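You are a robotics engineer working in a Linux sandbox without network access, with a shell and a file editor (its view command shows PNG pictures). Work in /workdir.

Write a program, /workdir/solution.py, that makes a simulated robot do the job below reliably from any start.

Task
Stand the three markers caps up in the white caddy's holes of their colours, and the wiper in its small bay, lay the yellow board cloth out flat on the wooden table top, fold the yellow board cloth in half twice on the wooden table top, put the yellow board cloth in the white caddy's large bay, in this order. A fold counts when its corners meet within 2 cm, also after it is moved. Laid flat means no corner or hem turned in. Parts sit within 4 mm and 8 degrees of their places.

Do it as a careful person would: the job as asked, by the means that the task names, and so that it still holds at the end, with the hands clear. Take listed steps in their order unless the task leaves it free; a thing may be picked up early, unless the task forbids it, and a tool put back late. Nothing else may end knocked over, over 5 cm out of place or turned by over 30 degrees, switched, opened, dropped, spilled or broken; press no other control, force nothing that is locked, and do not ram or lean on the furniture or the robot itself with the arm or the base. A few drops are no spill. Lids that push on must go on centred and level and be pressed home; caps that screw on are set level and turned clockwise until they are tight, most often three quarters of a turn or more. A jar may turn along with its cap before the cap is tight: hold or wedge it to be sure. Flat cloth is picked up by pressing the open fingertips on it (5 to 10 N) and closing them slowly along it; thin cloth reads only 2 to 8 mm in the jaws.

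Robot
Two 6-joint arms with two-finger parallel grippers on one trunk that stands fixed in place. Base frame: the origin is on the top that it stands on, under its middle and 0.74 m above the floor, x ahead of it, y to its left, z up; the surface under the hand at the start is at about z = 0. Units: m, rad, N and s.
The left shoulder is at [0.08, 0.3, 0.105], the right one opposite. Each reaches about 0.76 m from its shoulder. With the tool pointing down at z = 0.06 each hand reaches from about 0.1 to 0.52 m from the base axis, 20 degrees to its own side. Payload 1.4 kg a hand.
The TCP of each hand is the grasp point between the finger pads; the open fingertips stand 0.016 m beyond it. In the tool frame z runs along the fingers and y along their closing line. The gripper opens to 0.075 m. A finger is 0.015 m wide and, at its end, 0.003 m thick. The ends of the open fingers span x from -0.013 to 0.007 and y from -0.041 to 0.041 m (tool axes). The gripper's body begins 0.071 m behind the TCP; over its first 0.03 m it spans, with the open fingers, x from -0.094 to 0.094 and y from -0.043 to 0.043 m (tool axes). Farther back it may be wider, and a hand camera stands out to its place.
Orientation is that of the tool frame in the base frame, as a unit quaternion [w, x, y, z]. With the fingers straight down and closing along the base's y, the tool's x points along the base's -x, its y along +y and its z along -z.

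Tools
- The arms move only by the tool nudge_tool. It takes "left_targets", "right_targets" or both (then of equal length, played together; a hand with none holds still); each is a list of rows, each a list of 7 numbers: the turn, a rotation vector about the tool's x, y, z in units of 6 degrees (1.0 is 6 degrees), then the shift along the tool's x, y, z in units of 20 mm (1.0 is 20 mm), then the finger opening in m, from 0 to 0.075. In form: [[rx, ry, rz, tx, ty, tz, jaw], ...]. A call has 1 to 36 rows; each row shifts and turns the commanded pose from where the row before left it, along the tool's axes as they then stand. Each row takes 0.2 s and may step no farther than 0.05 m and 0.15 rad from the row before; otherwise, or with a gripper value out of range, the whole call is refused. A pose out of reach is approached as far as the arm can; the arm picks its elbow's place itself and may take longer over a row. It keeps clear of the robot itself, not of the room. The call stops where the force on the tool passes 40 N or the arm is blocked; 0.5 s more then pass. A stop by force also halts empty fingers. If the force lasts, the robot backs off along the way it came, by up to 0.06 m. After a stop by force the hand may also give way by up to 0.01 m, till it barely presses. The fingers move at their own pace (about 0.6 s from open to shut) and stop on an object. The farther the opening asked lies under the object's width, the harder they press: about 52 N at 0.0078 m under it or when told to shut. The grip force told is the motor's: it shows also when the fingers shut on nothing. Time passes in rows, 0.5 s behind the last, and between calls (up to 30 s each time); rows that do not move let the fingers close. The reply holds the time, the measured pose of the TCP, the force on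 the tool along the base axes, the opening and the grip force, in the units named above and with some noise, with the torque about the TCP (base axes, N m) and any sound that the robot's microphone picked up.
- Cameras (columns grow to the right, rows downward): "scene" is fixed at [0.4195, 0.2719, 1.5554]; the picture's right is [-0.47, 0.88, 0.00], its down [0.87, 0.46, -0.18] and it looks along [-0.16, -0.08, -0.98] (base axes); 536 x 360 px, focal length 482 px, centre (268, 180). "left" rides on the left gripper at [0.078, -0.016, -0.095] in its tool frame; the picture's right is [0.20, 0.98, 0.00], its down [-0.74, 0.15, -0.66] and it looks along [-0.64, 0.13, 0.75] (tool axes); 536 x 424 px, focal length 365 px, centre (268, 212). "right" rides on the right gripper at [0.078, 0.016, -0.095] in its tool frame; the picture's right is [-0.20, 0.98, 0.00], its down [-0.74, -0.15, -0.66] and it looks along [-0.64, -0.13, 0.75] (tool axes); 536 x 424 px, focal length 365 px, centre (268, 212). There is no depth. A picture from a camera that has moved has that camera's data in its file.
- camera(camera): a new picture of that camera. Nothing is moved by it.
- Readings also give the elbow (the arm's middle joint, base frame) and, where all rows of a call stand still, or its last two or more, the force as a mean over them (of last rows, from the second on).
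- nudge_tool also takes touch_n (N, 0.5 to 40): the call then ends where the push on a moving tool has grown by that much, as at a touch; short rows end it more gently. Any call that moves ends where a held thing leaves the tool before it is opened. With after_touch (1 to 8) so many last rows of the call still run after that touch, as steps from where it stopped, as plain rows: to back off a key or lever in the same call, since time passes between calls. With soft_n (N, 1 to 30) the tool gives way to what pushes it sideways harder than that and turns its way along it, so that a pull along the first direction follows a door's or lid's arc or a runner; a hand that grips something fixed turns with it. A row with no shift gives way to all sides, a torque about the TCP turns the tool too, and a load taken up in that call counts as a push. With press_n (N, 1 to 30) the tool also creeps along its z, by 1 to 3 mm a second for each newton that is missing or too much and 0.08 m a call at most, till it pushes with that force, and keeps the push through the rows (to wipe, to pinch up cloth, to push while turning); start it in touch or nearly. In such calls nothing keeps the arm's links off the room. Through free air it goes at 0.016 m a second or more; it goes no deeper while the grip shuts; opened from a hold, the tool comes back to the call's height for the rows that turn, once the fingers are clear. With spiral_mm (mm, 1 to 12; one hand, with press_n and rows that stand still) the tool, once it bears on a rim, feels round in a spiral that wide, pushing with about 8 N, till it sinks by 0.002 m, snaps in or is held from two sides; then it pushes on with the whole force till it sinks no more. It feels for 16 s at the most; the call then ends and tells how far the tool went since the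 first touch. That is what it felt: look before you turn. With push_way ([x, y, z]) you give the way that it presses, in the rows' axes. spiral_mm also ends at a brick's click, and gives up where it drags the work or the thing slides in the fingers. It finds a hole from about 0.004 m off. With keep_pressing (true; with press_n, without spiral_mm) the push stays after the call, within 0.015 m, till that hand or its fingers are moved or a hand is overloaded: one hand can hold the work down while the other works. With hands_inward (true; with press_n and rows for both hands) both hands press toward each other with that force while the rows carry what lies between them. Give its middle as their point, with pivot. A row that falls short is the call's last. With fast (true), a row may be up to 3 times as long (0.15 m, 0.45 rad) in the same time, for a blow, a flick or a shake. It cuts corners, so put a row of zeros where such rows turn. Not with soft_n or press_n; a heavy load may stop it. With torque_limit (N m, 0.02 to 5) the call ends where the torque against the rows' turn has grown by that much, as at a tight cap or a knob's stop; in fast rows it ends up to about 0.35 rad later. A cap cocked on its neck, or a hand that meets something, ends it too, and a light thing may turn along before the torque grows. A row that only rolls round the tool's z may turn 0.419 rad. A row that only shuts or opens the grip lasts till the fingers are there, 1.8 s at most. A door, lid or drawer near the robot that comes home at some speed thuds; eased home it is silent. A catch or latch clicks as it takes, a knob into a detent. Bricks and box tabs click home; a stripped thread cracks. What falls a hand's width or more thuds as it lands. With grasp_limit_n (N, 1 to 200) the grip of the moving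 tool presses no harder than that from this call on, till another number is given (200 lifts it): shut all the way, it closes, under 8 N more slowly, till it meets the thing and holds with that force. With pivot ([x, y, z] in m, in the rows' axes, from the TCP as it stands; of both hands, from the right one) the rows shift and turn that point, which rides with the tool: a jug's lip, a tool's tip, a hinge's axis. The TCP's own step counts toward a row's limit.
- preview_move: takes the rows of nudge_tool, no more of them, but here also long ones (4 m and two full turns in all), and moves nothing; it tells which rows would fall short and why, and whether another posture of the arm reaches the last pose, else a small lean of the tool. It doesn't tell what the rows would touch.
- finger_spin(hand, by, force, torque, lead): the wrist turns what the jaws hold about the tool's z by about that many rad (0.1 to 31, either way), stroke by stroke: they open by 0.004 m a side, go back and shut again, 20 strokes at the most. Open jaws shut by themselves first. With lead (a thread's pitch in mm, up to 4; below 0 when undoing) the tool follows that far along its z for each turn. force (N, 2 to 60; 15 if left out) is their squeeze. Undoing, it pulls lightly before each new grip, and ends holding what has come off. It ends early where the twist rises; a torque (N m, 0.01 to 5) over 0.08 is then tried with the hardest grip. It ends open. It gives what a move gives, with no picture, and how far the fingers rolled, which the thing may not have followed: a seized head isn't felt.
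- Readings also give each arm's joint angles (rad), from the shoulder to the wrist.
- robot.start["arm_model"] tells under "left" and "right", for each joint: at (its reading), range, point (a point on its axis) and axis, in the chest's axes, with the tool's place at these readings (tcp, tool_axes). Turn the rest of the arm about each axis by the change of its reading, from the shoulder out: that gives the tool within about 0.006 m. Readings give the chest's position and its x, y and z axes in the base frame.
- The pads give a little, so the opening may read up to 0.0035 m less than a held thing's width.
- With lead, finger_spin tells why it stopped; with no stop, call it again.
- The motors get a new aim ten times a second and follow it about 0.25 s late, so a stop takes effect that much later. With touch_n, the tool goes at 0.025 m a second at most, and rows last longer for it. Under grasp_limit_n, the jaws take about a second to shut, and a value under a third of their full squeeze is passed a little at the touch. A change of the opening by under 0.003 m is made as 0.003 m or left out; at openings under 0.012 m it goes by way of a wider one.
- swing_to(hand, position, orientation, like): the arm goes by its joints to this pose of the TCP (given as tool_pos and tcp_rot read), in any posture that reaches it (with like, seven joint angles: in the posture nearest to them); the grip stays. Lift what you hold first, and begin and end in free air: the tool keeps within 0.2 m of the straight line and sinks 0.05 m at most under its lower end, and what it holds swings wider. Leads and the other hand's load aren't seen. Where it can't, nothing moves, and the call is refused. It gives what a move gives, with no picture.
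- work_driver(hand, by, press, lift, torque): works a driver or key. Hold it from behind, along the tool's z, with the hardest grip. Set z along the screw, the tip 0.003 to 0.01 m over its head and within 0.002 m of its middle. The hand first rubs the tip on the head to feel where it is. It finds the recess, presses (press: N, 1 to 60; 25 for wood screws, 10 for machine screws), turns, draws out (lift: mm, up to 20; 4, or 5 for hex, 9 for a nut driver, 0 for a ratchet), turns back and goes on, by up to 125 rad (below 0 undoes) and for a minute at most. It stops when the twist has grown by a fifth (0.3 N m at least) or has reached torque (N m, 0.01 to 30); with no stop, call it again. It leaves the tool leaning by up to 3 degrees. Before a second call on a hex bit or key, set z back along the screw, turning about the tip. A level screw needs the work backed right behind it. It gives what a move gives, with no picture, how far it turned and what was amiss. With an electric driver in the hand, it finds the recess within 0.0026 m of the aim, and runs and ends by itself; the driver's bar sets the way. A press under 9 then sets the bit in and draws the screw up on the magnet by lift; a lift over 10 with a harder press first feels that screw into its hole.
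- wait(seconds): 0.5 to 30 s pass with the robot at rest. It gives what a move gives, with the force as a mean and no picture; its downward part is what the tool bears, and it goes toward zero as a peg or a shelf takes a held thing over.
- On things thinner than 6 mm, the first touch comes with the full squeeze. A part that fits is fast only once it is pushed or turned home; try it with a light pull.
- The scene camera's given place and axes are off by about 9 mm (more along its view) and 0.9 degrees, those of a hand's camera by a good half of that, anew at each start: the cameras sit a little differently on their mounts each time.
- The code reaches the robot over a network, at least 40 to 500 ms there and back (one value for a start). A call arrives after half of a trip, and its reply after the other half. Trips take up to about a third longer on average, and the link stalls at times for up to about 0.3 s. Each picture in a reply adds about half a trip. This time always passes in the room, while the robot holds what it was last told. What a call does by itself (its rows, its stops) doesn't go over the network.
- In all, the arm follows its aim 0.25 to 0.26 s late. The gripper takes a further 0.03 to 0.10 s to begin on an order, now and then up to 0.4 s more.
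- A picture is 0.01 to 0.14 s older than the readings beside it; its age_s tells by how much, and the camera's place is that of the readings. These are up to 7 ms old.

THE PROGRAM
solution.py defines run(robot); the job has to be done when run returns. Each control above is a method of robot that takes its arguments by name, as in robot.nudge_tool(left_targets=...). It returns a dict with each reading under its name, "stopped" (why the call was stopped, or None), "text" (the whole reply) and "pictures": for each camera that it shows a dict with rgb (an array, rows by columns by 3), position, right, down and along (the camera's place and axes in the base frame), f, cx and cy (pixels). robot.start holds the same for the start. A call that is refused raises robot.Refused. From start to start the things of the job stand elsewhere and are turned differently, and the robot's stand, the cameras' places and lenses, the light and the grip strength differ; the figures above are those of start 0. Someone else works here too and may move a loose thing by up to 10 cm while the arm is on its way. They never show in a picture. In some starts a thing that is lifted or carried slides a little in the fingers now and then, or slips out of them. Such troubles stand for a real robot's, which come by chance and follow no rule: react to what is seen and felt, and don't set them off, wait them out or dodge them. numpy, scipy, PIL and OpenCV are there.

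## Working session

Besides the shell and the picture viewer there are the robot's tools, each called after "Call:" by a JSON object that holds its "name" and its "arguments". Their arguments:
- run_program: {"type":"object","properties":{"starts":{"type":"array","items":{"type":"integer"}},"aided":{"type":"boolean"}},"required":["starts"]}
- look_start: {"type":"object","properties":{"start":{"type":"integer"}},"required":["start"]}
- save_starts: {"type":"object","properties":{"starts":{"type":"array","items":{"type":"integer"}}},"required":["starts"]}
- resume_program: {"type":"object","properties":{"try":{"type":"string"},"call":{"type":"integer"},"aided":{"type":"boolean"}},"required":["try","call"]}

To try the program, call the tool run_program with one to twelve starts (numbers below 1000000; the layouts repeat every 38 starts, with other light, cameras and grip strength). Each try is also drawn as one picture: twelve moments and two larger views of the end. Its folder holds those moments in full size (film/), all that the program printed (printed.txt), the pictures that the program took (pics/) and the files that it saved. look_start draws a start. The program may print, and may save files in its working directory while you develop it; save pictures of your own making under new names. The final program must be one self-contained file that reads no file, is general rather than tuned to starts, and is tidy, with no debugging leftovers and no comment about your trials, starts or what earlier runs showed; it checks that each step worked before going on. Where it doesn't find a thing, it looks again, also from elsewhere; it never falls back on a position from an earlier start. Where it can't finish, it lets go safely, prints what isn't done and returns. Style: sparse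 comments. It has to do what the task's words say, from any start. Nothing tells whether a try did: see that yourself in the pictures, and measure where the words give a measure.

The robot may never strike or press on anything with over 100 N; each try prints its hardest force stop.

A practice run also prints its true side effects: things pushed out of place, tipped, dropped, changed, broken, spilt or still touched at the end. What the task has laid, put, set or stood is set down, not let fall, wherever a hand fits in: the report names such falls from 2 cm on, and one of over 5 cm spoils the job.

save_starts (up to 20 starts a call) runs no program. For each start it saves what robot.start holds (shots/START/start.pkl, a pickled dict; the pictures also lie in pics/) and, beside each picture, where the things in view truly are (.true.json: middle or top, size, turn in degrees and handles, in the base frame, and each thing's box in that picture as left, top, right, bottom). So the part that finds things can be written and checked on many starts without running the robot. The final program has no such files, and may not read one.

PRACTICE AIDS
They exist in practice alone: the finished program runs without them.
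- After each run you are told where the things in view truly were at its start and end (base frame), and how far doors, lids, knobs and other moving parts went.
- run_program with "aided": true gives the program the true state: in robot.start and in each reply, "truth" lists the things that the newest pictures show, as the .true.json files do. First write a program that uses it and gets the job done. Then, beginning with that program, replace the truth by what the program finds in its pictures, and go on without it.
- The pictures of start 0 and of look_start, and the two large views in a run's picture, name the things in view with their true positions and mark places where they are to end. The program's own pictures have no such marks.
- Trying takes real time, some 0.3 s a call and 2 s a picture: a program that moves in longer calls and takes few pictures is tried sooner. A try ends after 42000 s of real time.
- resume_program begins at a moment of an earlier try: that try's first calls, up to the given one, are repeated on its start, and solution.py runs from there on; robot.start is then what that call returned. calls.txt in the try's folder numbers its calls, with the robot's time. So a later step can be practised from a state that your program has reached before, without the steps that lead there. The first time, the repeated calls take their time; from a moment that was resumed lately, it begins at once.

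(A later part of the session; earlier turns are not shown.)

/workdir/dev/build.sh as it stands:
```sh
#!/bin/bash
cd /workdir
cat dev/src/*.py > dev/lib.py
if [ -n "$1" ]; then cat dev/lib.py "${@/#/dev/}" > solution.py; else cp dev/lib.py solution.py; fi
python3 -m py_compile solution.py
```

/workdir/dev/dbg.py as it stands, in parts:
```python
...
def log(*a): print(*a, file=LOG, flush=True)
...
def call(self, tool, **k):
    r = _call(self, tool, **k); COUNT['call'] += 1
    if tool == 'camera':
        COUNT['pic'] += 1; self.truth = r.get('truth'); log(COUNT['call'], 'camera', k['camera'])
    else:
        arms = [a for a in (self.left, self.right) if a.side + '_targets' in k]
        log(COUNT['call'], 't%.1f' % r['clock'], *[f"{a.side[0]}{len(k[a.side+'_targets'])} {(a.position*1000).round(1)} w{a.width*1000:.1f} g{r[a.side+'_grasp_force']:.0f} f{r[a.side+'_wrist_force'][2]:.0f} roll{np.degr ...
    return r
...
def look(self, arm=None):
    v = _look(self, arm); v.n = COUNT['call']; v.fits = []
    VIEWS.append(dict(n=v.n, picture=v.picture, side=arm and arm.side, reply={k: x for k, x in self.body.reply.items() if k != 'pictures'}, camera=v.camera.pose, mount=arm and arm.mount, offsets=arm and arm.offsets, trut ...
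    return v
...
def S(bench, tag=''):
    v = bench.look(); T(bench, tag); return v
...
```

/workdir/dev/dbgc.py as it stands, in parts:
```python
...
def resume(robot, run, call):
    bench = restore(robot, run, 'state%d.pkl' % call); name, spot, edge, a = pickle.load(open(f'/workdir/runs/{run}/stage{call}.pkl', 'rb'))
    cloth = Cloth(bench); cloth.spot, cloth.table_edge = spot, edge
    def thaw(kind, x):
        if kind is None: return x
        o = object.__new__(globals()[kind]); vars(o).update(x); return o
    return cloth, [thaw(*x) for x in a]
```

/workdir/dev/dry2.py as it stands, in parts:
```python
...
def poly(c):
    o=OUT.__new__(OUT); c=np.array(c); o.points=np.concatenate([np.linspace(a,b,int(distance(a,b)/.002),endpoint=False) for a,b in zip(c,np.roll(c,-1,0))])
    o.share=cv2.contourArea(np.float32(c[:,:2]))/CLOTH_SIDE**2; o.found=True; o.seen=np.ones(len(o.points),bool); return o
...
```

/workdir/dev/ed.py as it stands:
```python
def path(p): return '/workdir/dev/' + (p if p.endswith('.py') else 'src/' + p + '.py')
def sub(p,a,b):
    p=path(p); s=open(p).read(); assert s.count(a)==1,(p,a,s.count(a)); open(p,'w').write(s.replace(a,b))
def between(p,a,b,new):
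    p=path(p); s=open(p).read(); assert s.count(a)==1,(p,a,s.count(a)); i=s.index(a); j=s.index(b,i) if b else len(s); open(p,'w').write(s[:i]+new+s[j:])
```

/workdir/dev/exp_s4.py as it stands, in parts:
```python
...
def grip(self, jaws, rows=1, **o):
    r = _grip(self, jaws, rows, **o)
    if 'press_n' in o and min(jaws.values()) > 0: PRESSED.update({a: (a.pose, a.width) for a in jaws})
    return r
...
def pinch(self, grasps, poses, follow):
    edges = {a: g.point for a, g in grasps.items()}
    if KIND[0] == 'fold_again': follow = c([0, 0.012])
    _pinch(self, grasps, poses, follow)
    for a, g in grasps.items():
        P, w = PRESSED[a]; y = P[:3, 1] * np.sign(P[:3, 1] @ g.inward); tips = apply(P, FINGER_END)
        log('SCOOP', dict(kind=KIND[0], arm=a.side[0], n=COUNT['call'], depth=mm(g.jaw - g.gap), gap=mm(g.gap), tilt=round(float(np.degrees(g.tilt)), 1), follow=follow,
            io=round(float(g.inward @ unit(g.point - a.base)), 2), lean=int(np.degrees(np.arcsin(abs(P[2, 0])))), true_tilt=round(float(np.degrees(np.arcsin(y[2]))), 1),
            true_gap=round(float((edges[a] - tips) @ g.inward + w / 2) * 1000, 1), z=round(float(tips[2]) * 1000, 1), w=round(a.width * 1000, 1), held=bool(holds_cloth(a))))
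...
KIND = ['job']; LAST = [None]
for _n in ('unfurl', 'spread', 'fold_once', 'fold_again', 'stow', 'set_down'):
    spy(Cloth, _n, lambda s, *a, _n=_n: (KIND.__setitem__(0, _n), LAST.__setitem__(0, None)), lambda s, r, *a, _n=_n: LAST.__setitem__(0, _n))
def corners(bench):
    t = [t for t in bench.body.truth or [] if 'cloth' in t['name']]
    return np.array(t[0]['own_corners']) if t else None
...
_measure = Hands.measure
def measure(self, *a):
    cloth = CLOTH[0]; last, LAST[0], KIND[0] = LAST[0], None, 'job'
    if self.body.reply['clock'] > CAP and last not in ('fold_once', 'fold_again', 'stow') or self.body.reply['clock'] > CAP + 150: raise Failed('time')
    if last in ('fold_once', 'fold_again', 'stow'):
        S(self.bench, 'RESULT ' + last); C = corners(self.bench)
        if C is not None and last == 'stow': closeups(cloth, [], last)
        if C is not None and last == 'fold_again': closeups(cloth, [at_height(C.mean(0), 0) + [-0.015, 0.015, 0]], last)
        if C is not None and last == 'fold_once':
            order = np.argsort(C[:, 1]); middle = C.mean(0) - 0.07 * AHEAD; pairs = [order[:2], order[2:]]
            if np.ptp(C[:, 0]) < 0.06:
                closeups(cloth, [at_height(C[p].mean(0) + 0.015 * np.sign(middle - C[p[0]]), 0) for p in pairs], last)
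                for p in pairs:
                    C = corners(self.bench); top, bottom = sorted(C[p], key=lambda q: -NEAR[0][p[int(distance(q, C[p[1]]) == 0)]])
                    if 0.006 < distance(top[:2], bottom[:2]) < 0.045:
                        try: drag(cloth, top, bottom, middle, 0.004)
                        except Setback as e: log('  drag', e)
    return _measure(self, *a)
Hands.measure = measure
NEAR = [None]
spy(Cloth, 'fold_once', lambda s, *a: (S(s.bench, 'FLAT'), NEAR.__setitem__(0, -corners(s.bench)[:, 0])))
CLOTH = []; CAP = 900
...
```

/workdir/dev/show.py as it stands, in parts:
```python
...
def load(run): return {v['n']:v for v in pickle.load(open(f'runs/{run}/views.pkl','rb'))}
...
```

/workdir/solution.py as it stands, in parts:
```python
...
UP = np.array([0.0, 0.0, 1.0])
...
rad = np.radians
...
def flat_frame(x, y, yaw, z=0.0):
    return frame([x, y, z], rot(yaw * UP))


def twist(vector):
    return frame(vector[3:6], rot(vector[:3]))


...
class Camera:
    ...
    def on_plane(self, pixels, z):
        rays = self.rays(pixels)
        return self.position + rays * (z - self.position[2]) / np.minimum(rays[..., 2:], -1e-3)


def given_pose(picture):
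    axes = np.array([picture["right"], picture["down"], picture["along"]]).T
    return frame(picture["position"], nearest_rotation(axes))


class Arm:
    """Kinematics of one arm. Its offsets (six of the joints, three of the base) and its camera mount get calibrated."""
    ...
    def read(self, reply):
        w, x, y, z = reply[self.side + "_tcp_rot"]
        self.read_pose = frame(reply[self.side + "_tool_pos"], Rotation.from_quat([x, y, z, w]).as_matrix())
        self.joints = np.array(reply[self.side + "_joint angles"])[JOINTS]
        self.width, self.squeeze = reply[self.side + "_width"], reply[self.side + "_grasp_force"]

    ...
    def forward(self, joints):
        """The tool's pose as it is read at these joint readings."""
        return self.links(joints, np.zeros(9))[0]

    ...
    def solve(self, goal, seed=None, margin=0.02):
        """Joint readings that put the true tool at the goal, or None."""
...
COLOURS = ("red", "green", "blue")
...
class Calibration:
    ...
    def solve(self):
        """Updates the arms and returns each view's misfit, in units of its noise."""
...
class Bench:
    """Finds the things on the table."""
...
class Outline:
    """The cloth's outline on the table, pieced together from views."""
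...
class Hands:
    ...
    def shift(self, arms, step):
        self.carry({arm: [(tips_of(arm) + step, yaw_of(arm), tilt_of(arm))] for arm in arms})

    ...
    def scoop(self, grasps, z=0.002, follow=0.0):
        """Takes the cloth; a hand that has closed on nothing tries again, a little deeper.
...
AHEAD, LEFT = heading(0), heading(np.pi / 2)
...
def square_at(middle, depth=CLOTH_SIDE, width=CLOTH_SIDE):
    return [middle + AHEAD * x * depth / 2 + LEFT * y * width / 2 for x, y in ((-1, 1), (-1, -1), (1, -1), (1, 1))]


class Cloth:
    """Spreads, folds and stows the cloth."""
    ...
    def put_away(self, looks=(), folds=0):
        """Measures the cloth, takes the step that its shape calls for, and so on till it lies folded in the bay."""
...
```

```bash
cd /workdir; python3 - <<'EOF'
import sys; sys.path.insert(0,'dev')
from ed import *
sub('exp_s4.py','''    if last in ('fold_once', 'fold_again', 'stow'):
        S(''','''    try: extras(self, cloth, last)
    except Exception: log(traceback.format_exc())
    return _measure(self, *a)
def extras(self, cloth, last):
    if last in ('fold_once', 'fold_again', 'stow'):
        S(''')
sub('exp_s4.py','''                        except Setback as e: log('  drag', e)
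    return _measure(self, *a)
''','''                        except Setback as e: log('  drag', e)
''')
sub('exp_s4.py',"NEAR.__setitem__(0, -corners(s.bench)[:, 0])","NEAR.__setitem__(0, corners(s.bench) is not None and -corners(s.bench)[:, 0])")
EOF
cat > dev/mock.py <<'EOF'
# mock robot: kinematics + a drawn yellow polygon; smoke-tests solution.py (debug build). usage: python3 dev/mock.py
import sys,pickle,os,numpy as np; os.makedirs('/tmp/mock',exist_ok=True); os.chdir('/tmp/mock'); sys.path.insert(0,'/workdir')
import solution as M; from solution import *
START=pickle.load(open('/workdir/runs/058_start47/start.pkl','rb'))
class Robot:
    class Refused(Exception): pass
    def __init__(s):
        s.start=START; s.arms={n:Arm(n,START) for n in ('left','right')}; s.clock=1.; s.poly=np.array(square_at(np.array([.335,.11,0]))); s.corners=s.poly.copy(); s.hang=None
    def reply(s):
        r=dict(clock=s.clock,stopped=None,text='',truth=[dict(name='cloth',own_corners=s.corners.tolist(),lies_open=1,top_z=0)])
        for n,a in s.arms.items():
            q=Rotation.from_matrix(a.read_pose[:3,:3]).as_quat(); r.update({n+'_tool_pos':a.read_pose[:3,3].tolist(),n+'_tcp_rot':[q[3],*q[:3]],n+'_joint angles':np.insert(a.joints,2,0).tolist(),n+'_width':max(a.jaw,.002),n+'_grasp_force':30*(a.jaw==0),n+'_wrist_force':[0,0,0]})
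        return r
    def preview_move(s,**k): return dict(text='ok')
    def wait(s,**k): return s.reply()
    def nudge_tool(s,**k):
        for n,a in s.arms.items():
            P=a.read_pose
            for row in k.get(n+'_targets',[]):
                row=np.array(row); assert np.linalg.norm(row[3:6])*.02<=.0501 and np.linalg.norm(row[:3])*rad(6)<=.1501 and 0<=row[6]<=.075,row
                P=P@twist(np.r_[row[:3]*rad(6),row[3:6]*.02]); q=a.solve(P,a.joints,margin=-.05)
                if q is None: print('no IK',n,P[:3,3])
                else: a.joints=q
                a.jaw=row[6]; s.clock+=.2/len([x for x in k if 'targets' in x])
            a.read_pose=a.forward(a.joints)
        s.clock+=.7; return s.reply()
    def camera(s,camera):
        p=dict(START['pictures'][camera]); P=given_pose(p) if camera=='scene' else s.arms[camera].read_pose@s.arms[camera].given_mount
        p.update(position=P[:3,3],right=P[:3,0],down=P[:3,1],along=P[:3,2]); cam=Camera(P,p)
        pts=cam.on_plane(np.dstack(np.indices(p['rgb'].shape[:2])[::-1]),0.002); img=np.zeros(p['rgb'].shape,np.uint8); img[:]=(178,150,109)
        img[pts[...,0]>.5]=(90,90,95); inside=np.ones(img.shape[:2],bool)
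        for a,b in zip(s.poly,np.roll(s.poly,-1,0)): inside&=(pts-a)@np.cross(UP,b-a)>0
        img[inside]=(226,200,85); p['rgb']=img; s.clock+=.3
        return dict(s.reply(),pictures={camera:p})
robot=Robot(); bench=Bench(robot); bench.casts={n:np.zeros(3) for n in ('left','right','scene')}; bench.caddy=flat_frame(.303,.665,0); bench.hole_colours=COLOURS
Bench.caddy_in=lambda s,v:None
def then(name,poly,corners):
    f=getattr(Cloth,name)
    def g(s,*a):
        r=f(s,*a); robot.poly=np.array(poly); robot.corners=np.array(corners,float); print(name,'done at',int(robot.clock)); return r
    setattr(Cloth,name,g)
c=np.array([.335,.11,0]); A=square_at(c)
then('fold_once',square_at(c+AHEAD*.074,.148),[A[3]+[.012,.004,.002],A[2]+[-.01,0,.002],A[2],A[3]])
then('fold_again',square_at(c+AHEAD*.074-LEFT*.074,.148,.148),[A[2]]*4)
then('stow',square_at(np.array([.36,.665,0]),.148,.148),[[.43,.6,0]]*4)
if hasattr(Outline,'cover'): Outline.cover=(lambda f: lambda s,*a: f(s,*a)*0)(Outline.cover)
cloth=Cloth(bench); cloth.put_away(); print('ok',robot.clock)
EOF
dev/build.sh dbg.py dbgc.py exp_s4.py && time python3 dev/mock.py 2>&1 | tail; grep -v "camera\|^[0-9]* t\|TRUTH" /tmp/mock/log.txt | cut -c1-200 | head -70
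```

```text
fold_once done at 42
no IK left [ 0.4238 -0.0245  0.0271]
no IK left [ 0.4238 -0.0245  0.0271]
fold_again done at 101
stow done at 145
ok 151.0000000000001
== put_away call 0 11:23:10
  spot [336, 100, 0] 0.5
  share 0.99
  quad 0.99 [[188, 255], [189, -35], [481, -35], [481, 255]] [290, 293, 290, 293] dents [1, 1, 1, 1] blunts [2, 1, 1, 1] [0 0 0 0]
== fold_once call 16 11:23:13
  sight [188, 210, 0] [0, 0, 0]
  sight [189, 10, 0] [-1, 0, 0]
  pressed [[188, 210, 0], [188, 10, 0]]
SCOOP {'kind': 'fold_once', 'arm': 'l', 'n': 26, 'depth': 16, 'gap': 7, 'tilt': 2.8, 'follow': 0.0, 'io': 0.82, 'lean': 16, 'true_tilt': 2.8, 'true_gap': 7.1, 'z': -2.4, 'w': 2.0, 'held': True}
SCOOP {'kind': 'fold_once', 'arm': 'r', 'n': 26, 'depth': 16, 'gap': 7, 'tilt': 2.8, 'follow': 0.0, 'io': 0.38, 'lean': 16, 'true_tilt': 2.8, 'true_gap': 7.0, 'z': -2.4, 'w': 2.0, 'held': True}
  SWING fold_once [('l', 28, [256, 210, 72], [256, 210, 72]), ('r', 29, [256, 10, 72], [256, 10, 72])]
  apex [484. 256.]
  apex [484.3 256. ]
  apex [483.3 -35.3]
  apex [483.3 -35.3]
  SWING fold_once [('l', 33, [324, 210, 100], [324, 210, 100]), ('r', 34, [324, 10, 100], [324, 10, 100])]
  SWING fold_once [('l', 37, [384, 210, 78], [384, 210, 78]), ('r', 38, [383, 10, 78], [383, 10, 78])]
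  SWING fold_once [('l', 41, [460, 210, 11], [460, 210, 11]), ('r', 42, [459, 10, 11], [459, 10, 11])]
  SWING fold_once [('l', 45, [460, 210, 11], [460, 210, 11]), ('r', 46, [459, 10, 11], [459, 10, 11])]
  closeup a place is out of reach
  CLOSEUP fold_once r 53
  CLOSEUP fold_once l 55
  DRAG {'deep': 0.007, 'inset': 0.04, 'jaw': 0.004} step [10, 0, 0] tips [432, 3, 9] [432, 3, -3] [10, 0, 0]
  DRAG {'deep': 0.003, 'inset': 0.025, 'jaw': 0.02} step [-12, -4, 0] tips [469, 237, 9] [469, 237, 1] [-12, -4, 0]
  share 0.48
  quad 0.48 [[336, 255], [337, -35], [479, -35], [479, 255]] [290, 143, 290, 143] dents [1, 1, 1, 1] blunts [2, 1, 1, 1] [0 0 0 0]
== fold_again call 76 11:23:17
  sight [421, 255, 0] [0, 1, 0]
  pressed [[421, 256, 0]]
SCOOP {'kind': 'fold_again', 'arm': 'l', 'n': 85, 'depth': 23, 'gap': 8, 'tilt': 4.7, 'follow': 0, 'io': 0.12, 'lean': 0, 'true_tilt': 4.7, 'true_gap': 8.1, 'z': -1.7, 'w': 2.0, 'held': True}
  SWING fold_again [('l', 87, [421, 189, 72], [421, 189, 72])]
  apex [482.8 -35.2]
  apex [482.8 -35.1]
  SWING fold_again [('l', 91, [421, 122, 100], [421, 122, 100])]
  cover 1.00
  SWING fold_again [('l', 95, [421, 62, 78], [421, 62, 78])]
  SWING fold_again [('l', 98, [421, -13, 11], [421, -13, 11])]
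  SWING fold_again [('l', 101, [421, -13, 11], [421, -13, 11])]
  CLOSEUP fold_again l 108
  CLOSEUP fold_again r 111
  share 0.23
  quad 0.23 [[334, 109], [335, -33], [476, -33], [475, 107]] [142, 141, 140, 141] dents [1, 1, 1, 2] blunts [3, 1, 1, 1] [0 0 0 0]
== stow call 116 11:23:19
  sight [405, 108, 0] [0, 2, 0]
  pressed [[405, 110, 0]]
SCOOP {'kind': 'stow', 'arm': 'l', 'n': 126, 'depth': 25, 'gap': 11, 'tilt': 9.0, 'follow': 0.01, 'io': 0.47, 'lean': 0, 'true_tilt': 9.0, 'true_gap': 11.2, 'z': -0.2, 'w': 2.0, 'held': True}
  SWING stow [('l', 128, [359, 635, 60], [360, 635, 60])]
  SWING stow [('l', 131, [359, 715, 18], [360, 715, 18])]
  share 0.23
  quad 0.23 [[288, 731], [289, 591], [427, 591], [427, 731]] [140, 138, 140, 139] dents [1, 1, 3, 1] blunts [2, 1, 1, 3] [0 0 0 0]
real	0m11.975s
user	0m10.390s
sys	0m1.524s
```

```bash
cd /workdir; python3 - <<'EOF'
import sys; sys.path.insert(0,'dev')
from ed import *
between('i_hands','        if aside.any():\n            self.body.grip','    def scoop(','''        self.body.grip({arm: 0.013 if aside.any() else jaw for arm in arms})
        for arm in arms:
            arm.jaw = jaw
        if aside.any():
            self.shift(arms, aside)
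        self.shift(arms, 0.05 * UP + aside)

''')
EOF
dev/build.sh dbg.py dbgc.py exp_s4.py && python3 dev/mock.py 2>&1 | tail -5; grep -c Traceback /tmp/mock/log.txt; python3 dev/dry2.py 2>&1 | grep -c "no IK"
```

```text
fold_once done at 42
fold_again done at 100
stow done at 143
ok 149.6000000000001
0
0
```

Call:
{"name": "run_program", "arguments": {"starts": [58,59,60,61,62,63,64,65,66,67,68,69], "aided": true}}

```text
start 58: the program ran to its end; ended at 545 s after 346 calls; force stops 1, the hardest at 40 N; side effects: board cloth on the floor; picture: runs/060_start58/film.png
truly, at the start (base frame, m): red board marker middle [0.38, 0.385, 0.01], turned 86.0 degrees; green board marker middle [0.379, 0.256, 0.01], turned 103.0 degrees; blue board marker middle [0.41, 0.448, 0.01], turned 85.0 degrees; orange board wiper middle [0.359, 0.511, 0.015], turned -179.0 degrees; yellow board cloth middle [0.189, 0.436, 0.018], its own corners [[0.189, 0.353, 0.001], [0.083, 0.466, 0.002], [0.147, 0.486, 0.019], [0.291, 0.414, 0.001]], 29% lying open; wooden table top top [0.151, 0.035, 0.0], turned 90.0 degrees; white caddy's large bay top [0.36, 0.665, 0.005], turned 90.0 degrees; white caddy middle [0.303, 0.665, 0.025], turned 90.0 degrees; blue t-shirt middle [0.267, -0.162, 0.025], its own corners (two of the hem, then the upper outer ends) [[0.353, -0.161, 0.002], [0.269, -0.129, 0.014], [0.29, -0.261, 0.001], [0.283, -0.088, 0.001]], the middle of its top edge [0.201, -0.249, 0.003], 19% lying open; folded blue t-shirt middle [0.315, -0.532, 0.031], turned 91.0 degrees; folded blue t-shirt middle [0.307, -0.537, 0.01], turned 89.0 degrees
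truly, at the end (base frame, m): red board marker middle [0.171, 0.606, 0.072], turned 7.0 degrees; green board marker middle [0.172, 0.666, 0.072], turned 9.0 degrees; blue board marker middle [0.168, 0.726, 0.072], turned 9.0 degrees; orange board wiper middle [0.231, 0.666, 0.02], turned -90.0 degrees; wooden table top top [0.151, 0.035, 0.0], turned 90.0 degrees; white caddy's large bay top [0.36, 0.665, 0.005], turned 90.0 degrees; blue t-shirt middle [0.267, -0.162, 0.025], its own corners (two of the hem, then the upper outer ends) [[0.353, -0.161, 0.002], [0.269, -0.129, 0.014], [0.29, -0.261, 0.001], [0.283, -0.088, 0.001]], the middle of its top edge [0.201, -0.249, 0.003], 19% lying open; white caddy middle [0.303, 0.665, 0.025], turned 90.0 degrees; folded blue t-shirt middle [0.315, -0.532, 0.031], turned 91.0 degrees; folded blue t-shirt middle [0.307, -0.537, 0.01], turned 89.0 degrees
Stopped: the cloth was not found. Not done: spreading, folding and stowing the cloth.

start 59: the program ran to its end; ended at 801 s after 452 calls; force stops 0; side effects: none; picture: runs/060_start59/film.png
truly, at the start (base frame, m): red board marker middle [0.402, 0.384, 0.01], turned 89.0 degrees; green board marker middle [0.363, 0.246, 0.01], turned 86.0 degrees; blue board marker middle [0.304, 0.321, 0.01], turned 107.0 degrees; orange board wiper middle [0.367, 0.522, 0.015], turned 172.0 degrees; yellow board cloth middle [0.189, 0.436, 0.018], its own corners [[0.189, 0.353, 0.001], [0.083, 0.466, 0.002], [0.147, 0.486, 0.019], [0.291, 0.414, 0.001]], 29% lying open; wooden table top top [0.151, 0.035, 0.0], turned 90.0 degrees; white caddy's large bay top [0.36, 0.665, 0.005], turned 90.0 degrees; blue t-shirt middle [0.267, -0.162,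 0.025], its own corners (two of the hem, then the upper outer ends) [[0.353, -0.161, 0.002], [0.269, -0.129, 0.014], [0.29, -0.261, 0.001], [0.283, -0.088, 0.001]], the middle of its top edge [0.201, -0.249, 0.003], 19% lying open; folded blue t-shirt middle [0.315, -0.532, 0.031], turned 91.0 degrees; folded blue t-shirt middle [0.307, -0.537, 0.01], turned 89.0 degrees; white caddy middle [0.303, 0.665, 0.025], turned 90.0 degrees
truly, at the end (base frame, m): red board marker middle [0.172, 0.604, 0.072], turned 3.0 degrees; green board marker middle [0.168, 0.666, 0.072], turned 4.0 degrees; blue board marker middle [0.168, 0.725, 0.072], turned 9.0 degrees; orange board wiper middle [0.23, 0.667, 0.02], turned -90.0 degrees; yellow board cloth middle [0.362, 0.662, 0.011], its own corners [[0.442, 0.624, 0.008], [0.433, 0.583, 0.011], [0.43, 0.596, 0.013], [0.407, 0.598, 0.035]], 28% lying open; wooden table top top [0.151, 0.035, 0.0], turned 90.0 degrees; white caddy's large bay top [0.359, 0.665, 0.005], turned 90.0 degrees; blue t-shirt middle [0.267, -0.162, 0.025], its own corners (two of the hem, then the upper outer ends) [[0.353, -0.161, 0.002], [0.269, -0.129, 0.014], [0.29, -0.261, 0.001], [0.283, -0.088, 0.001]], the middle of its top edge [0.201, -0.249, 0.003], 19% lying open; white caddy middle [0.303, 0.665, 0.025], turned 90.0 degrees; folded blue t-shirt middle [0.315, -0.532, 0.031], turned 91.0 degrees; folded blue t-shirt middle [0.307, -0.537, 0.01], turned 89.0 degrees

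start 60: the program ran to its end; ended at 824 s after 664 calls; force stops 0; side effects: none; picture: runs/060_start60/film.png
truly, at the start (base frame, m): red board marker middle [0.36, 0.376, 0.01], turned 94.0 degrees; blue board marker middle [0.389, 0.441, 0.01], turned 76.0 degrees; orange board wiper middle [0.349, 0.519, 0.015], turned 174.0 degrees; yellow board cloth middle [0.189, 0.436, 0.018], its own corners [[0.189, 0.353, 0.001], [0.083, 0.466, 0.002], [0.147, 0.486, 0.019], [0.291, 0.414, 0.001]], 29% lying open; wooden table top top [0.151, 0.035, 0.0], turned 90.0 degrees; white caddy's large bay top [0.36, 0.665, 0.005], turned 90.0 degrees; blue t-shirt middle [0.267, -0.162, 0.025], its own corners (two of the hem, then the upper outer ends) [[0.353, -0.161, 0.002], [0.269, -0.129, 0.014], [0.29, -0.261, 0.001], [0.283, -0.088, 0.001]], the middle of its top edge [0.201, -0.249, 0.003], 19% lying open; folded blue t-shirt middle [0.315, -0.532, 0.031], turned 91.0 degrees; folded blue t-shirt middle [0.307, -0.537, 0.01], turned 89.0 degrees; white caddy middle [0.303, 0.665, 0.025], turned 90.0 degrees
truly, at the end (base frame, m): red board marker middle [0.172, 0.603, 0.072], turned -1.0 degrees; green board marker middle [0.172, 0.662, 0.072], turned -1.0 degrees; blue board marker middle [0.172, 0.723, 0.072], turned 1.0 degrees; orange board wiper middle [0.231, 0.663, 0.02], turned -90.0 degrees; yellow board cloth middle [0.353, 0.646, 0.011], its own corners [[0.42, 0.572, 0.021], [0.406, 0.572, 0.029], [0.407, 0.571, 0.033], [0.406, 0.616, 0.036]], 26% lying open; wooden table top top [0.151, 0.035, 0.0], turned 90.0 degrees; white caddy's large bay top [0.36, 0.664, 0.005], turned 90.0 degrees; blue t-shirt middle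 [0.267, -0.162, 0.025], its own corners (two of the hem, then the upper outer ends) [[0.353, -0.161, 0.002], [0.269, -0.129, 0.014], [0.29, -0.261, 0.001], [0.283, -0.088, 0.001]], the middle of its top edge [0.201, -0.249, 0.003], 19% lying open; white caddy middle [0.303, 0.664, 0.025], turned 90.0 degrees; folded blue t-shirt middle [0.315, -0.532, 0.031], turned 91.0 degrees; folded blue t-shirt middle [0.307, -0.537, 0.01], turned 89.0 degrees

start 61: the program ran to its end; ended at 955 s after 665 calls; force stops 0; side effects: none; picture: runs/060_start61/film.png
truly, at the start (base frame, m): red board marker middle [0.379, 0.379, 0.01], turned 90.0 degrees; green board marker middle [0.273, 0.309, 0.01], turned 90.0 degrees; blue board marker middle [0.405, 0.439, 0.01], turned 97.0 degrees; orange board wiper middle [0.407, 0.508, 0.015], turned -179.0 degrees; yellow board cloth middle [0.189, 0.436, 0.018], its own corners [[0.189, 0.353, 0.001], [0.083, 0.466, 0.002], [0.147, 0.486, 0.019], [0.291, 0.414, 0.001]], 29% lying open; wooden table top top [0.151, 0.035, 0.0], turned 90.0 degrees; white caddy's large bay top [0.36, 0.665, 0.005], turned 90.0 degrees; blue t-shirt middle [0.267, -0.162, 0.025], its own corners (two of the hem, then the upper outer ends) [[0.353, -0.161, 0.002], [0.269, -0.129, 0.014], [0.29, -0.261, 0.001], [0.283, -0.088, 0.001]], the middle of its top edge [0.201, -0.249, 0.003], 19% lying open; folded blue t-shirt middle [0.315, -0.532, 0.031], turned 91.0 degrees; folded blue t-shirt middle [0.307, -0.537, 0.01], turned 89.0 degrees; white caddy middle [0.303, 0.665, 0.025], turned 90.0 degrees
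truly, at the end (base frame, m): red board marker middle [0.173, 0.604, 0.072], turned 0.0 degrees; green board marker middle [0.173, 0.666, 0.072], turned -1.0 degrees; blue board marker middle [0.173, 0.726, 0.072], turned -1.0 degrees; orange board wiper middle [0.231, 0.666, 0.02], turned -90.0 degrees; yellow board cloth middle [0.365, 0.653, 0.01], its own corners [[0.428, 0.573, 0.016], [0.423, 0.609, 0.01], [0.434, 0.602, 0.011], [0.434, 0.578, 0.009]], 28% lying open; wooden table top top [0.151, 0.035, 0.0], turned 90.0 degrees; white caddy's large bay top [0.36, 0.665, 0.005], turned 90.0 degrees; blue t-shirt middle [0.267, -0.162, 0.025], its own corners (two of the hem, then the upper outer ends) [[0.353, -0.161, 0.002], [0.269, -0.129, 0.014], [0.29, -0.261, 0.001], [0.283, -0.088, 0.001]], the middle of its top edge [0.201, -0.249, 0.003], 19% lying open; white caddy middle [0.304, 0.665, 0.025], turned 90.0 degrees; folded blue t-shirt middle [0.315, -0.532, 0.031], turned 91.0 degrees; folded blue t-shirt middle [0.307, -0.537, 0.01], turned 89.0 degrees

start 62: the program ran to its end; ended at 962 s after 511 calls; force stops 0; side effects: none; picture: runs/060_start62/film.png
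truly, at the start (base frame, m): red board marker middle [0.326, 0.249, 0.01], turned 92.0 degrees; green board marker middle [0.412, 0.3, 0.01], turned 91.0 degrees; blue board marker middle [0.399, 0.405, 0.01], turned 109.0 degrees; orange board wiper middle [0.391, 0.494, 0.015], turned 174.0 degrees; yellow board cloth middle [0.189, 0.436, 0.018], its own corners [[0.189, 0.353, 0.001], [0.083, 0.466, 0.002], [0.147, 0.486, 0.019], [0.291, 0.414, 0.001]], 29% lying open; wooden table top top [0.151, 0.035, 0.0], turned 90.0 degrees; white caddy's large bay top [0.36, 0.665, 0.005], turned 90.0 degrees; blue t-shirt middle [0.267, -0.162, 0.025], its own corners (two of the hem, then the upper outer ends) [[0.353, -0.161, 0.002], [0.269, -0.129, 0.014], [0.29, -0.261, 0.001], [0.283, -0.088, 0.001]], the middle of its top edge [0.201, -0.249, 0.003], 19% lying open; folded blue t-shirt middle [0.315, -0.532, 0.031], turned 91.0 degrees; folded blue t-shirt middle [0.307, -0.537, 0.01], turned 89.0 degrees; white caddy middle [0.303, 0.665, 0.025], turned 90.0 degrees
truly, at the end (base frame, m): red board marker middle [0.172, 0.604, 0.072], turned -2.0 degrees; green board marker middle [0.168, 0.666, 0.072], turned 9.0 degrees; blue board marker middle [0.172, 0.726, 0.072], turned 7.0 degrees; orange board wiper middle [0.231, 0.667, 0.02], turned -90.0 degrees; yellow board cloth middle [0.303, 0.175, 0.004], its own corners [[0.161, 0.304, 0.001], [0.413, 0.247, 0.027], [0.466, 0.054, 0.001], [0.18, 0.017, 0.001]], 83% lying open; wooden table top top [0.151, 0.035, 0.0], turned 90.0 degrees; white caddy's large bay top [0.36, 0.665, 0.005], turned 90.0 degrees; blue t-shirt middle [0.267, -0.162, 0.025], its own corners (two of the hem, then the upper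 outer ends) [[0.353, -0.161, 0.002], [0.269, -0.129, 0.014], [0.29, -0.261, 0.001], [0.283, -0.088, 0.001]], the middle of its top edge [0.201, -0.249, 0.003], 19% lying open; white caddy middle [0.303, 0.665, 0.025], turned 90.0 degrees; folded blue t-shirt middle [0.315, -0.532, 0.031], turned 91.0 degrees; folded blue t-shirt middle [0.307, -0.537, 0.01], turned 89.0 degrees
Stopped: time. Not done: spreading, folding and stowing the cloth.

start 63: the program ran to its end; ended at 938 s after 625 calls; force stops 0; side effects: none; picture: runs/060_start63/film.png
truly, at the start (base frame, m): red board marker middle [0.386, 0.388, 0.01], turned 93.0 degrees; green board marker middle [0.389, 0.216, 0.01], turned 81.0 degrees; blue board marker middle [0.266, 0.306, 0.01], turned 120.0 degrees; orange board wiper middle [0.362, 0.518, 0.015], turned -174.0 degrees; yellow board cloth middle [0.189, 0.436, 0.018], its own corners [[0.189, 0.353, 0.001], [0.083, 0.466, 0.002], [0.147, 0.486, 0.019], [0.291, 0.414, 0.001]], 29% lying open; wooden table top top [0.151, 0.035, 0.0], turned 90.0 degrees; white caddy's large bay top [0.36, 0.665, 0.005], turned 90.0 degrees; blue t-shirt middle [0.267, -0.162, 0.025], its own corners (two of the hem, then the upper outer ends) [[0.353, -0.161, 0.002], [0.269, -0.129, 0.014], [0.29, -0.261, 0.001], [0.283, -0.088, 0.001]], the middle of its top edge [0.201, -0.249, 0.003], 19% lying open; folded blue t-shirt middle [0.315, -0.532, 0.031], turned 91.0 degrees; folded blue t-shirt middle [0.307, -0.537, 0.01], turned 89.0 degrees; white caddy middle [0.303, 0.665, 0.025], turned 90.0 degrees
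truly, at the end (base frame, m): red board marker middle [0.172, 0.605, 0.072], turned -1.0 degrees; green board marker middle [0.172, 0.666, 0.072], turned 6.0 degrees; blue board marker middle [0.168, 0.727, 0.072], turned 4.0 degrees; orange board wiper middle [0.229, 0.665, 0.02], turned -90.0 degrees; yellow board cloth middle [0.317, 0.112, 0.002], its own corners [[0.459, -0.036, 0.001], [0.462, 0.255, 0.001], [0.173, 0.256, 0.008], [0.182, -0.015, 0.025]], 94% lying open; wooden table top top [0.151, 0.035, 0.0], turned 90.0 degrees; white caddy's large bay top [0.36, 0.665, 0.005], turned 90.0 degrees; blue t-shirt middle [0.267, -0.162, 0.025], its own corners (two of the hem, then the upper outer ends) [[0.353, -0.161, 0.002], [0.269, -0.129, 0.014], [0.29, -0.261, 0.001], [0.283, -0.088, 0.001]], the middle of its top edge [0.201, -0.249, 0.003], 19% lying open; white caddy middle [0.303, 0.665, 0.025], turned 90.0 degrees; folded blue t-shirt middle [0.315, -0.532, 0.031], turned 91.0 degrees; folded blue t-shirt middle [0.307, -0.537, 0.01], turned 89.0 degrees
Stopped: time. Not done: spreading, folding and stowing the cloth.

start 64: the program ran to its end; ended at 541 s after 396 calls; force stops 0; side effects: none; picture: runs/060_start64/film.png
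truly, at the start (base frame, m): red board marker middle [0.408, 0.269, 0.01], turned 113.0 degrees; green board marker middle [0.352, 0.357, 0.01], turned 85.0 degrees; blue board marker middle [0.408, 0.423, 0.01], turned 103.0 degrees; orange board wiper middle [0.373, 0.502, 0.015], turned -176.0 degrees; yellow board cloth middle [0.189, 0.436, 0.018], its own corners [[0.189, 0.353, 0.001], [0.083, 0.466, 0.002], [0.147, 0.486, 0.019], [0.291, 0.414, 0.001]], 29% lying open; wooden table top top [0.151, 0.035, 0.0], turned 90.0 degrees; white caddy's large bay top [0.36, 0.665, 0.005], turned 90.0 degrees; blue t-shirt middle [0.267, -0.162, 0.025], its own corners (two of the hem, then the upper outer ends) [[0.353, -0.161, 0.002], [0.269, -0.129, 0.014], [0.29, -0.261, 0.001], [0.283, -0.088, 0.001]], the middle of its top edge [0.201, -0.249, 0.003], 19% lying open; folded blue t-shirt middle [0.315, -0.532, 0.031], turned 91.0 degrees; folded blue t-shirt middle [0.307, -0.537, 0.01], turned 89.0 degrees; white caddy middle [0.303, 0.665, 0.025], turned 90.0 degrees
truly, at the end (base frame, m): red board marker middle [0.172, 0.607, 0.072], turned -6.0 degrees; green board marker middle [0.172, 0.664, 0.072], turned -2.0 degrees; blue board marker middle [0.172, 0.726, 0.072], turned -3.0 degrees; orange board wiper middle [0.231, 0.666, 0.02], turned -90.0 degrees; yellow board cloth middle [0.365, 0.665, 0.011], its own corners [[0.427, 0.602, 0.018], [0.442, 0.59, 0.006], [0.433, 0.594, 0.011], [0.421, 0.593, 0.013]], 27% lying open; wooden table top top [0.151, 0.035, 0.0], turned 90.0 degrees; white caddy's large bay top [0.36, 0.665, 0.005], turned 90.0 degrees; blue t-shirt middle [0.267, -0.162, 0.025], its own corners (two of the hem, then the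 upper outer ends) [[0.353, -0.161, 0.002], [0.269, -0.129, 0.014], [0.29, -0.261, 0.001], [0.283, -0.088, 0.001]], the middle of its top edge [0.201, -0.249, 0.003], 19% lying open; white caddy middle [0.303, 0.665, 0.025], turned 90.0 degrees; folded blue t-shirt middle [0.315, -0.532, 0.031], turned 91.0 degrees; folded blue t-shirt middle [0.307, -0.537, 0.01], turned 89.0 degrees

start 65: the program ran to its end; ended at 747 s after 428 calls; force stops 0; side effects: none; picture: runs/060_start65/film.png
truly, at the start (base frame, m): red board marker middle [0.386, 0.375, 0.01], turned 91.0 degrees; green board marker middle [0.344, 0.248, 0.01], turned 113.0 degrees; blue board marker middle [0.384, 0.425, 0.01], turned 98.0 degrees; orange board wiper middle [0.344, 0.503, 0.015], turned -155.0 degrees; yellow board cloth middle [0.189, 0.436, 0.018], its own corners [[0.189, 0.353, 0.001], [0.083, 0.466, 0.002], [0.147, 0.486, 0.019], [0.291, 0.414, 0.001]], 29% lying open; wooden table top top [0.151, 0.035, 0.0], turned 90.0 degrees; white caddy's large bay top [0.36, 0.665, 0.005], turned 90.0 degrees; blue t-shirt middle [0.267, -0.162, 0.025], its own corners (two of the hem, then the upper outer ends) [[0.353, -0.161, 0.002], [0.269, -0.129, 0.014], [0.29, -0.261, 0.001], [0.283, -0.088, 0.001]], the middle of its top edge [0.201, -0.249, 0.003], 19% lying open; folded blue t-shirt middle [0.315, -0.532, 0.031], turned 91.0 degrees; folded blue t-shirt middle [0.307, -0.537, 0.01], turned 89.0 degrees; white caddy middle [0.303, 0.665, 0.025], turned 90.0 degrees
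truly, at the end (base frame, m): red board marker middle [0.174, 0.606, 0.072], turned 9.0 degrees; green board marker middle [0.173, 0.664, 0.072], turned 9.0 degrees; blue board marker middle [0.173, 0.725, 0.072], turned 3.0 degrees; orange board wiper middle [0.231, 0.664, 0.02], turned -89.0 degrees; yellow board cloth middle [0.364, 0.653, 0.009], its own corners [[0.429, 0.575, 0.008], [0.428, 0.577, 0.007], [0.451, 0.619, 0.016], [0.448, 0.591, 0.017]], 29% lying open; wooden table top top [0.151, 0.035, 0.0], turned 90.0 degrees; white caddy's large bay top [0.361, 0.665, 0.005], turned 90.0 degrees; blue t-shirt middle [0.267, -0.162, 0.025], its own corners (two of the hem, then the upper outer ends) [[0.353, -0.161, 0.002], [0.269, -0.129, 0.014], [0.29, -0.261, 0.001], [0.283, -0.088, 0.001]], the middle of its top edge [0.201, -0.249, 0.003], 19% lying open; white caddy middle [0.305, 0.665, 0.025], turned 90.0 degrees; folded blue t-shirt middle [0.315, -0.532, 0.031], turned 91.0 degrees; folded blue t-shirt middle [0.307, -0.537, 0.01], turned 89.0 degrees

start 66: the program ran to its end; ended at 931 s after 636 calls; force stops 0; side effects: none; picture: runs/060_start66/film.png
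truly, at the start (base frame, m): red board marker middle [0.39, 0.39, 0.01], turned 97.0 degrees; green board marker middle [0.293, 0.292, 0.01], turned 89.0 degrees; blue board marker middle [0.382, 0.44, 0.01], turned 89.0 degrees; orange board wiper middle [0.42, 0.512, 0.015], turned 166.0 degrees; yellow board cloth middle [0.189, 0.436, 0.018], its own corners [[0.189, 0.353, 0.001], [0.083, 0.466, 0.002], [0.147, 0.486, 0.019], [0.291, 0.414, 0.001]], 29% lying open; wooden table top top [0.151, 0.035, 0.0], turned 90.0 degrees; white caddy's large bay top [0.36, 0.665, 0.005], turned 90.0 degrees; white caddy middle [0.303, 0.665, 0.025], turned 90.0 degrees; blue t-shirt middle [0.267, -0.162, 0.025], its own corners (two of the hem, then the upper outer ends) [[0.353, -0.161, 0.002], [0.269, -0.129, 0.014], [0.29, -0.261, 0.001], [0.283, -0.088, 0.001]], the middle of its top edge [0.201, -0.249, 0.003], 19% lying open; folded blue t-shirt middle [0.315, -0.532, 0.031], turned 91.0 degrees; folded blue t-shirt middle [0.307, -0.537, 0.01], turned 89.0 degrees
truly, at the end (base frame, m): red board marker middle [0.171, 0.605, 0.072], turned 3.0 degrees; green board marker middle [0.171, 0.666, 0.072], turned 9.0 degrees; blue board marker middle [0.171, 0.726, 0.072], turned 8.0 degrees; orange board wiper middle [0.227, 0.665, 0.02], turned -90.0 degrees; yellow board cloth middle [0.336, 0.13, 0.002], its own corners [[0.49, -0.01, 0.002], [0.207, 0.036, 0.001], [0.18, 0.261, 0.003], [0.469, 0.279, 0.002]], 94% lying open; wooden table top top [0.151, 0.035, 0.0], turned 90.0 degrees; white caddy's large bay top [0.359, 0.666, 0.005], turned 90.0 degrees; blue t-shirt middle [0.268, -0.162, 0.025], its own corners (two of the hem, then the upper outer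 ends) [[0.353, -0.163, 0.002], [0.27, -0.129, 0.014], [0.29, -0.261, 0.001], [0.283, -0.088, 0.001]], the middle of its top edge [0.201, -0.249, 0.003], 19% lying open; white caddy middle [0.302, 0.665, 0.025], turned 90.0 degrees; folded blue t-shirt middle [0.315, -0.532, 0.031], turned 91.0 degrees; folded blue t-shirt middle [0.307, -0.537, 0.01], turned 89.0 degrees
Stopped: time. Not done: spreading, folding and stowing the cloth.

start 67: the program ran to its end; ended at 939 s after 537 calls; force stops 0; side effects: none; picture: runs/060_start67/film.png
truly, at the start (base frame, m): red board marker middle [0.402, 0.377, 0.01], turned 89.0 degrees; green board marker middle [0.288, 0.24, 0.01], turned 92.0 degrees; blue board marker middle [0.38, 0.432, 0.01], turned 93.0 degrees; orange board wiper middle [0.422, 0.496, 0.015], turned 164.0 degrees; yellow board cloth middle [0.189, 0.436, 0.018], its own corners [[0.189, 0.353, 0.001], [0.083, 0.466, 0.002], [0.147, 0.486, 0.019], [0.291, 0.414, 0.001]], 29% lying open; wooden table top top [0.151, 0.035, 0.0], turned 90.0 degrees; white caddy's large bay top [0.36, 0.665, 0.005], turned 90.0 degrees; blue t-shirt middle [0.267, -0.162, 0.025], its own corners (two of the hem, then the upper outer ends) [[0.353, -0.161, 0.002], [0.269, -0.129, 0.014], [0.29, -0.261, 0.001], [0.283, -0.088, 0.001]], the middle of its top edge [0.201, -0.249, 0.003], 19% lying open; folded blue t-shirt middle [0.315, -0.532, 0.031], turned 91.0 degrees; folded blue t-shirt middle [0.307, -0.537, 0.01], turned 89.0 degrees; white caddy middle [0.303, 0.665, 0.025], turned 90.0 degrees
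truly, at the end (base frame, m): red board marker middle [0.173, 0.606, 0.072], turned 4.0 degrees; green board marker middle [0.173, 0.666, 0.072], turned 6.0 degrees; blue board marker middle [0.173, 0.726, 0.072], turned 6.0 degrees; orange board wiper middle [0.231, 0.666, 0.02], turned -90.0 degrees; yellow board cloth middle [0.332, 0.127, 0.002], its own corners [[0.474, 0.278, 0.001], [0.478, -0.016, 0.005], [0.184, -0.012, 0.001], [0.213, 0.263, 0.018]], 95% lying open; wooden table top top [0.151, 0.035, 0.0], turned 90.0 degrees; white caddy's large bay top [0.36, 0.665, 0.005], turned 90.0 degrees; blue t-shirt middle [0.267, -0.162, 0.025], its own corners (two of the hem, then the upper outer ends) [[0.353, -0.161, 0.002], [0.269, -0.129, 0.014], [0.29, -0.261, 0.001], [0.283, -0.088, 0.001]], the middle of its top edge [0.201, -0.249, 0.003], 19% lying open; white caddy middle [0.304, 0.665, 0.025], turned 90.0 degrees; folded blue t-shirt middle [0.315, -0.532, 0.031], turned 91.0 degrees; folded blue t-shirt middle [0.307, -0.537, 0.01], turned 89.0 degrees
Stopped: time. Not done: spreading, folding and stowing the cloth.

start 68: the program ran to its end; ended at 907 s after 588 calls; force stops 0; side effects: none; picture: runs/060_start68/film.png
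truly, at the start (base frame, m): red board marker middle [0.405, 0.385, 0.01], turned 86.0 degrees; green board marker middle [0.374, 0.261, 0.01], turned 97.0 degrees; blue board marker middle [0.396, 0.436, 0.01], turned 91.0 degrees; orange board wiper middle [0.418, 0.504, 0.015], turned -172.0 degrees; yellow board cloth middle [0.189, 0.436, 0.018], its own corners [[0.189, 0.353, 0.001], [0.083, 0.466, 0.002], [0.147, 0.486, 0.019], [0.291, 0.414, 0.001]], 29% lying open; wooden table top top [0.151, 0.035, 0.0], turned 90.0 degrees; white caddy's large bay top [0.36, 0.665, 0.005], turned 90.0 degrees; blue t-shirt middle [0.267, -0.162, 0.025], its own corners (two of the hem, then the upper outer ends) [[0.353, -0.161, 0.002], [0.269, -0.129, 0.014], [0.29, -0.261, 0.001], [0.283, -0.088, 0.001]], the middle of its top edge [0.201, -0.249, 0.003], 19% lying open; folded blue t-shirt middle [0.315, -0.532, 0.031], turned 91.0 degrees; folded blue t-shirt middle [0.307, -0.537, 0.01], turned 89.0 degrees; white caddy middle [0.303, 0.665, 0.025], turned 90.0 degrees
truly, at the end (base frame, m): red board marker middle [0.174, 0.604, 0.072], turned -1.0 degrees; green board marker middle [0.174, 0.664, 0.072], turned -1.0 degrees; blue board marker middle [0.174, 0.724, 0.072], turned -9.0 degrees; orange board wiper middle [0.232, 0.665, 0.02], turned -90.0 degrees; yellow board cloth middle [0.224, 0.131, 0.022], its own corners [[0.294, 0.117, 0.002], [0.273, 0.062, 0.005], [0.266, 0.051, 0.007], [0.289, 0.149, 0.001]], 18% lying open; wooden table top top [0.151, 0.035, 0.0], turned 90.0 degrees; white caddy's large bay top [0.361, 0.665, 0.005], turned 90.0 degrees; blue t-shirt middle [0.267, -0.162, 0.025], its own corners (two of the hem, then the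 upper outer ends) [[0.353, -0.161, 0.002], [0.269, -0.129, 0.014], [0.29, -0.261, 0.001], [0.283, -0.088, 0.001]], the middle of its top edge [0.201, -0.249, 0.003], 19% lying open; white caddy middle [0.305, 0.665, 0.025], turned 90.0 degrees; folded blue t-shirt middle [0.315, -0.532, 0.031], turned 91.0 degrees; folded blue t-shirt middle [0.307, -0.537, 0.01], turned 89.0 degrees
Stopped: time. Not done: spreading, folding and stowing the cloth.

start 69: the program ran to its end; ended at 1139 s after 648 calls; force stops 0; side effects: none; picture: runs/060_start69/film.png
truly, at the start (base frame, m): red board marker middle [0.383, 0.383, 0.01], turned 93.0 degrees; green board marker middle [0.272, 0.309, 0.01], turned 82.0 degrees; blue board marker middle [0.383, 0.433, 0.01], turned 93.0 degrees; orange board wiper middle [0.39, 0.499, 0.015], turned 164.0 degrees; yellow board cloth middle [0.189, 0.436, 0.018], its own corners [[0.189, 0.353, 0.001], [0.083, 0.466, 0.002], [0.147, 0.486, 0.019], [0.291, 0.414, 0.001]], 29% lying open; wooden table top top [0.151, 0.035, 0.0], turned 90.0 degrees; white caddy's large bay top [0.36, 0.665, 0.005], turned 90.0 degrees; blue t-shirt middle [0.267, -0.162, 0.025], its own corners (two of the hem, then the upper outer ends) [[0.353, -0.161, 0.002], [0.269, -0.129, 0.014], [0.29, -0.261, 0.001], [0.283, -0.088, 0.001]], the middle of its top edge [0.201, -0.249, 0.003], 19% lying open; folded blue t-shirt middle [0.315, -0.532, 0.031], turned 91.0 degrees; folded blue t-shirt middle [0.307, -0.537, 0.01], turned 89.0 degrees; white caddy middle [0.303, 0.665, 0.025], turned 90.0 degrees
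truly, at the end (base frame, m): red board marker middle [0.172, 0.603, 0.072], turned 4.0 degrees; green board marker middle [0.172, 0.664, 0.072], turned 6.0 degrees; blue board marker middle [0.172, 0.724, 0.072], turned 5.0 degrees; orange board wiper middle [0.228, 0.664, 0.02], turned -90.0 degrees; yellow board cloth middle [0.261, 0.15, 0.008], its own corners [[0.178, 0.027, 0.001], [0.142, 0.063, 0.001], [0.404, 0.156, 0.001], [0.2, 0.286, 0.025]], 51% lying open; wooden table top top [0.151, 0.035, 0.0], turned 90.0 degrees; white caddy's large bay top [0.36, 0.665, 0.005], turned 90.0 degrees; blue t-shirt middle [0.267, -0.162, 0.025], its own corners (two of the hem, then the upper outer ends) [[0.353, -0.161, 0.002], [0.269, -0.129, 0.014], [0.29, -0.261, 0.001], [0.283, -0.088, 0.001]], the middle of its top edge [0.201, -0.249, 0.003], 19% lying open; white caddy middle [0.303, 0.665, 0.025], turned 90.0 degrees; folded blue t-shirt middle [0.315, -0.532, 0.031], turned 91.0 degrees; folded blue t-shirt middle [0.307, -0.537, 0.01], turned 89.0 degrees
Stopped: time. Not done: spreading, folding and stowing the cloth.
```

```bash
cd /workdir; cat dev/t50.py; python3 dev/t50.py 060 2>&1 | cut -c1-420
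```

```text
import re,glob,sys
for d in sorted(glob.glob(f'runs/{sys.argv[1]}_start*')):
    out=[]
    for l in open(d+'/log.txt'):
        m=re.match(r'== (\w+) (?:\w+ )?call (\d+)',l)
        if m and m[1] in('unfurl','lay','fold_once','fold_again','stow','set_down','trials'): out.append({'unfurl':'U','lay':'L','fold_once':'F1','fold_again':'F2','stow':'S','set_down':'x','trials':'T'}[m[1]])
        m=re.match(r'VARIANT .*\'side\': (\d)',l)
        if m: out.append('s'+m[1])
        m=re.match(r'\s*TRUTH measured (.*)',l)
        if m and eval(m[1]): out.append('[%d]'%(100*eval(m[1])[1]))
    print(d[-7:],' '.join(out))
start58 [28] U L [75] L [98] L x x
start59 [28] U L [73] L [84] L [97] F1 [52] F2 [27] S [28]
start60 [28] U L [84] L [98] F1 [52] F2 x [51] F2 [27] U L [87] L [98] F1 [51] F2 [27] S [26]
start61 [28] U L [82] L [96] L [97] L [99] L [88] U L [83] L [84] U L [87] L [95] L [100] F1 [52] F2 [27] S [28]
start62 [28] U L [57] U L [74] L [88] L [98] L [91] U L [63] U x [48] U L x
start63 [28] U L [78] L [97] L [98] L [94] L [97] L [96] U L [50] U L [75] L [79] L [95] L x
start64 [28] U L [84] L [96] L [98] L [99] F1 [52] F2 [26] S [27]
start65 [28] U L [71] L [86] L [97] x [97] x [97] L [96] F1 [49] F2 [28] S [28]
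start66 [28] U L [76] L [42] U L [78] L [97] L x [24] U L [84] L [96] L [97] L x
start67 [28] U L x [20] U L [89] L [97] L [98] L x [37] U x [40] U L [82] L [98] L [98] L [94] L [96] L x
start68 [28] U L [69] U L x [22] U L [81] L [97] L [97] F1 [51] F2 [27] U x x
start69 [28] U L [79] L [95] L [98] L [97] L [98] L [96] U L [68] L [87] L [97] L [98] L [98] F1 [52] F2 [26] U L x
```

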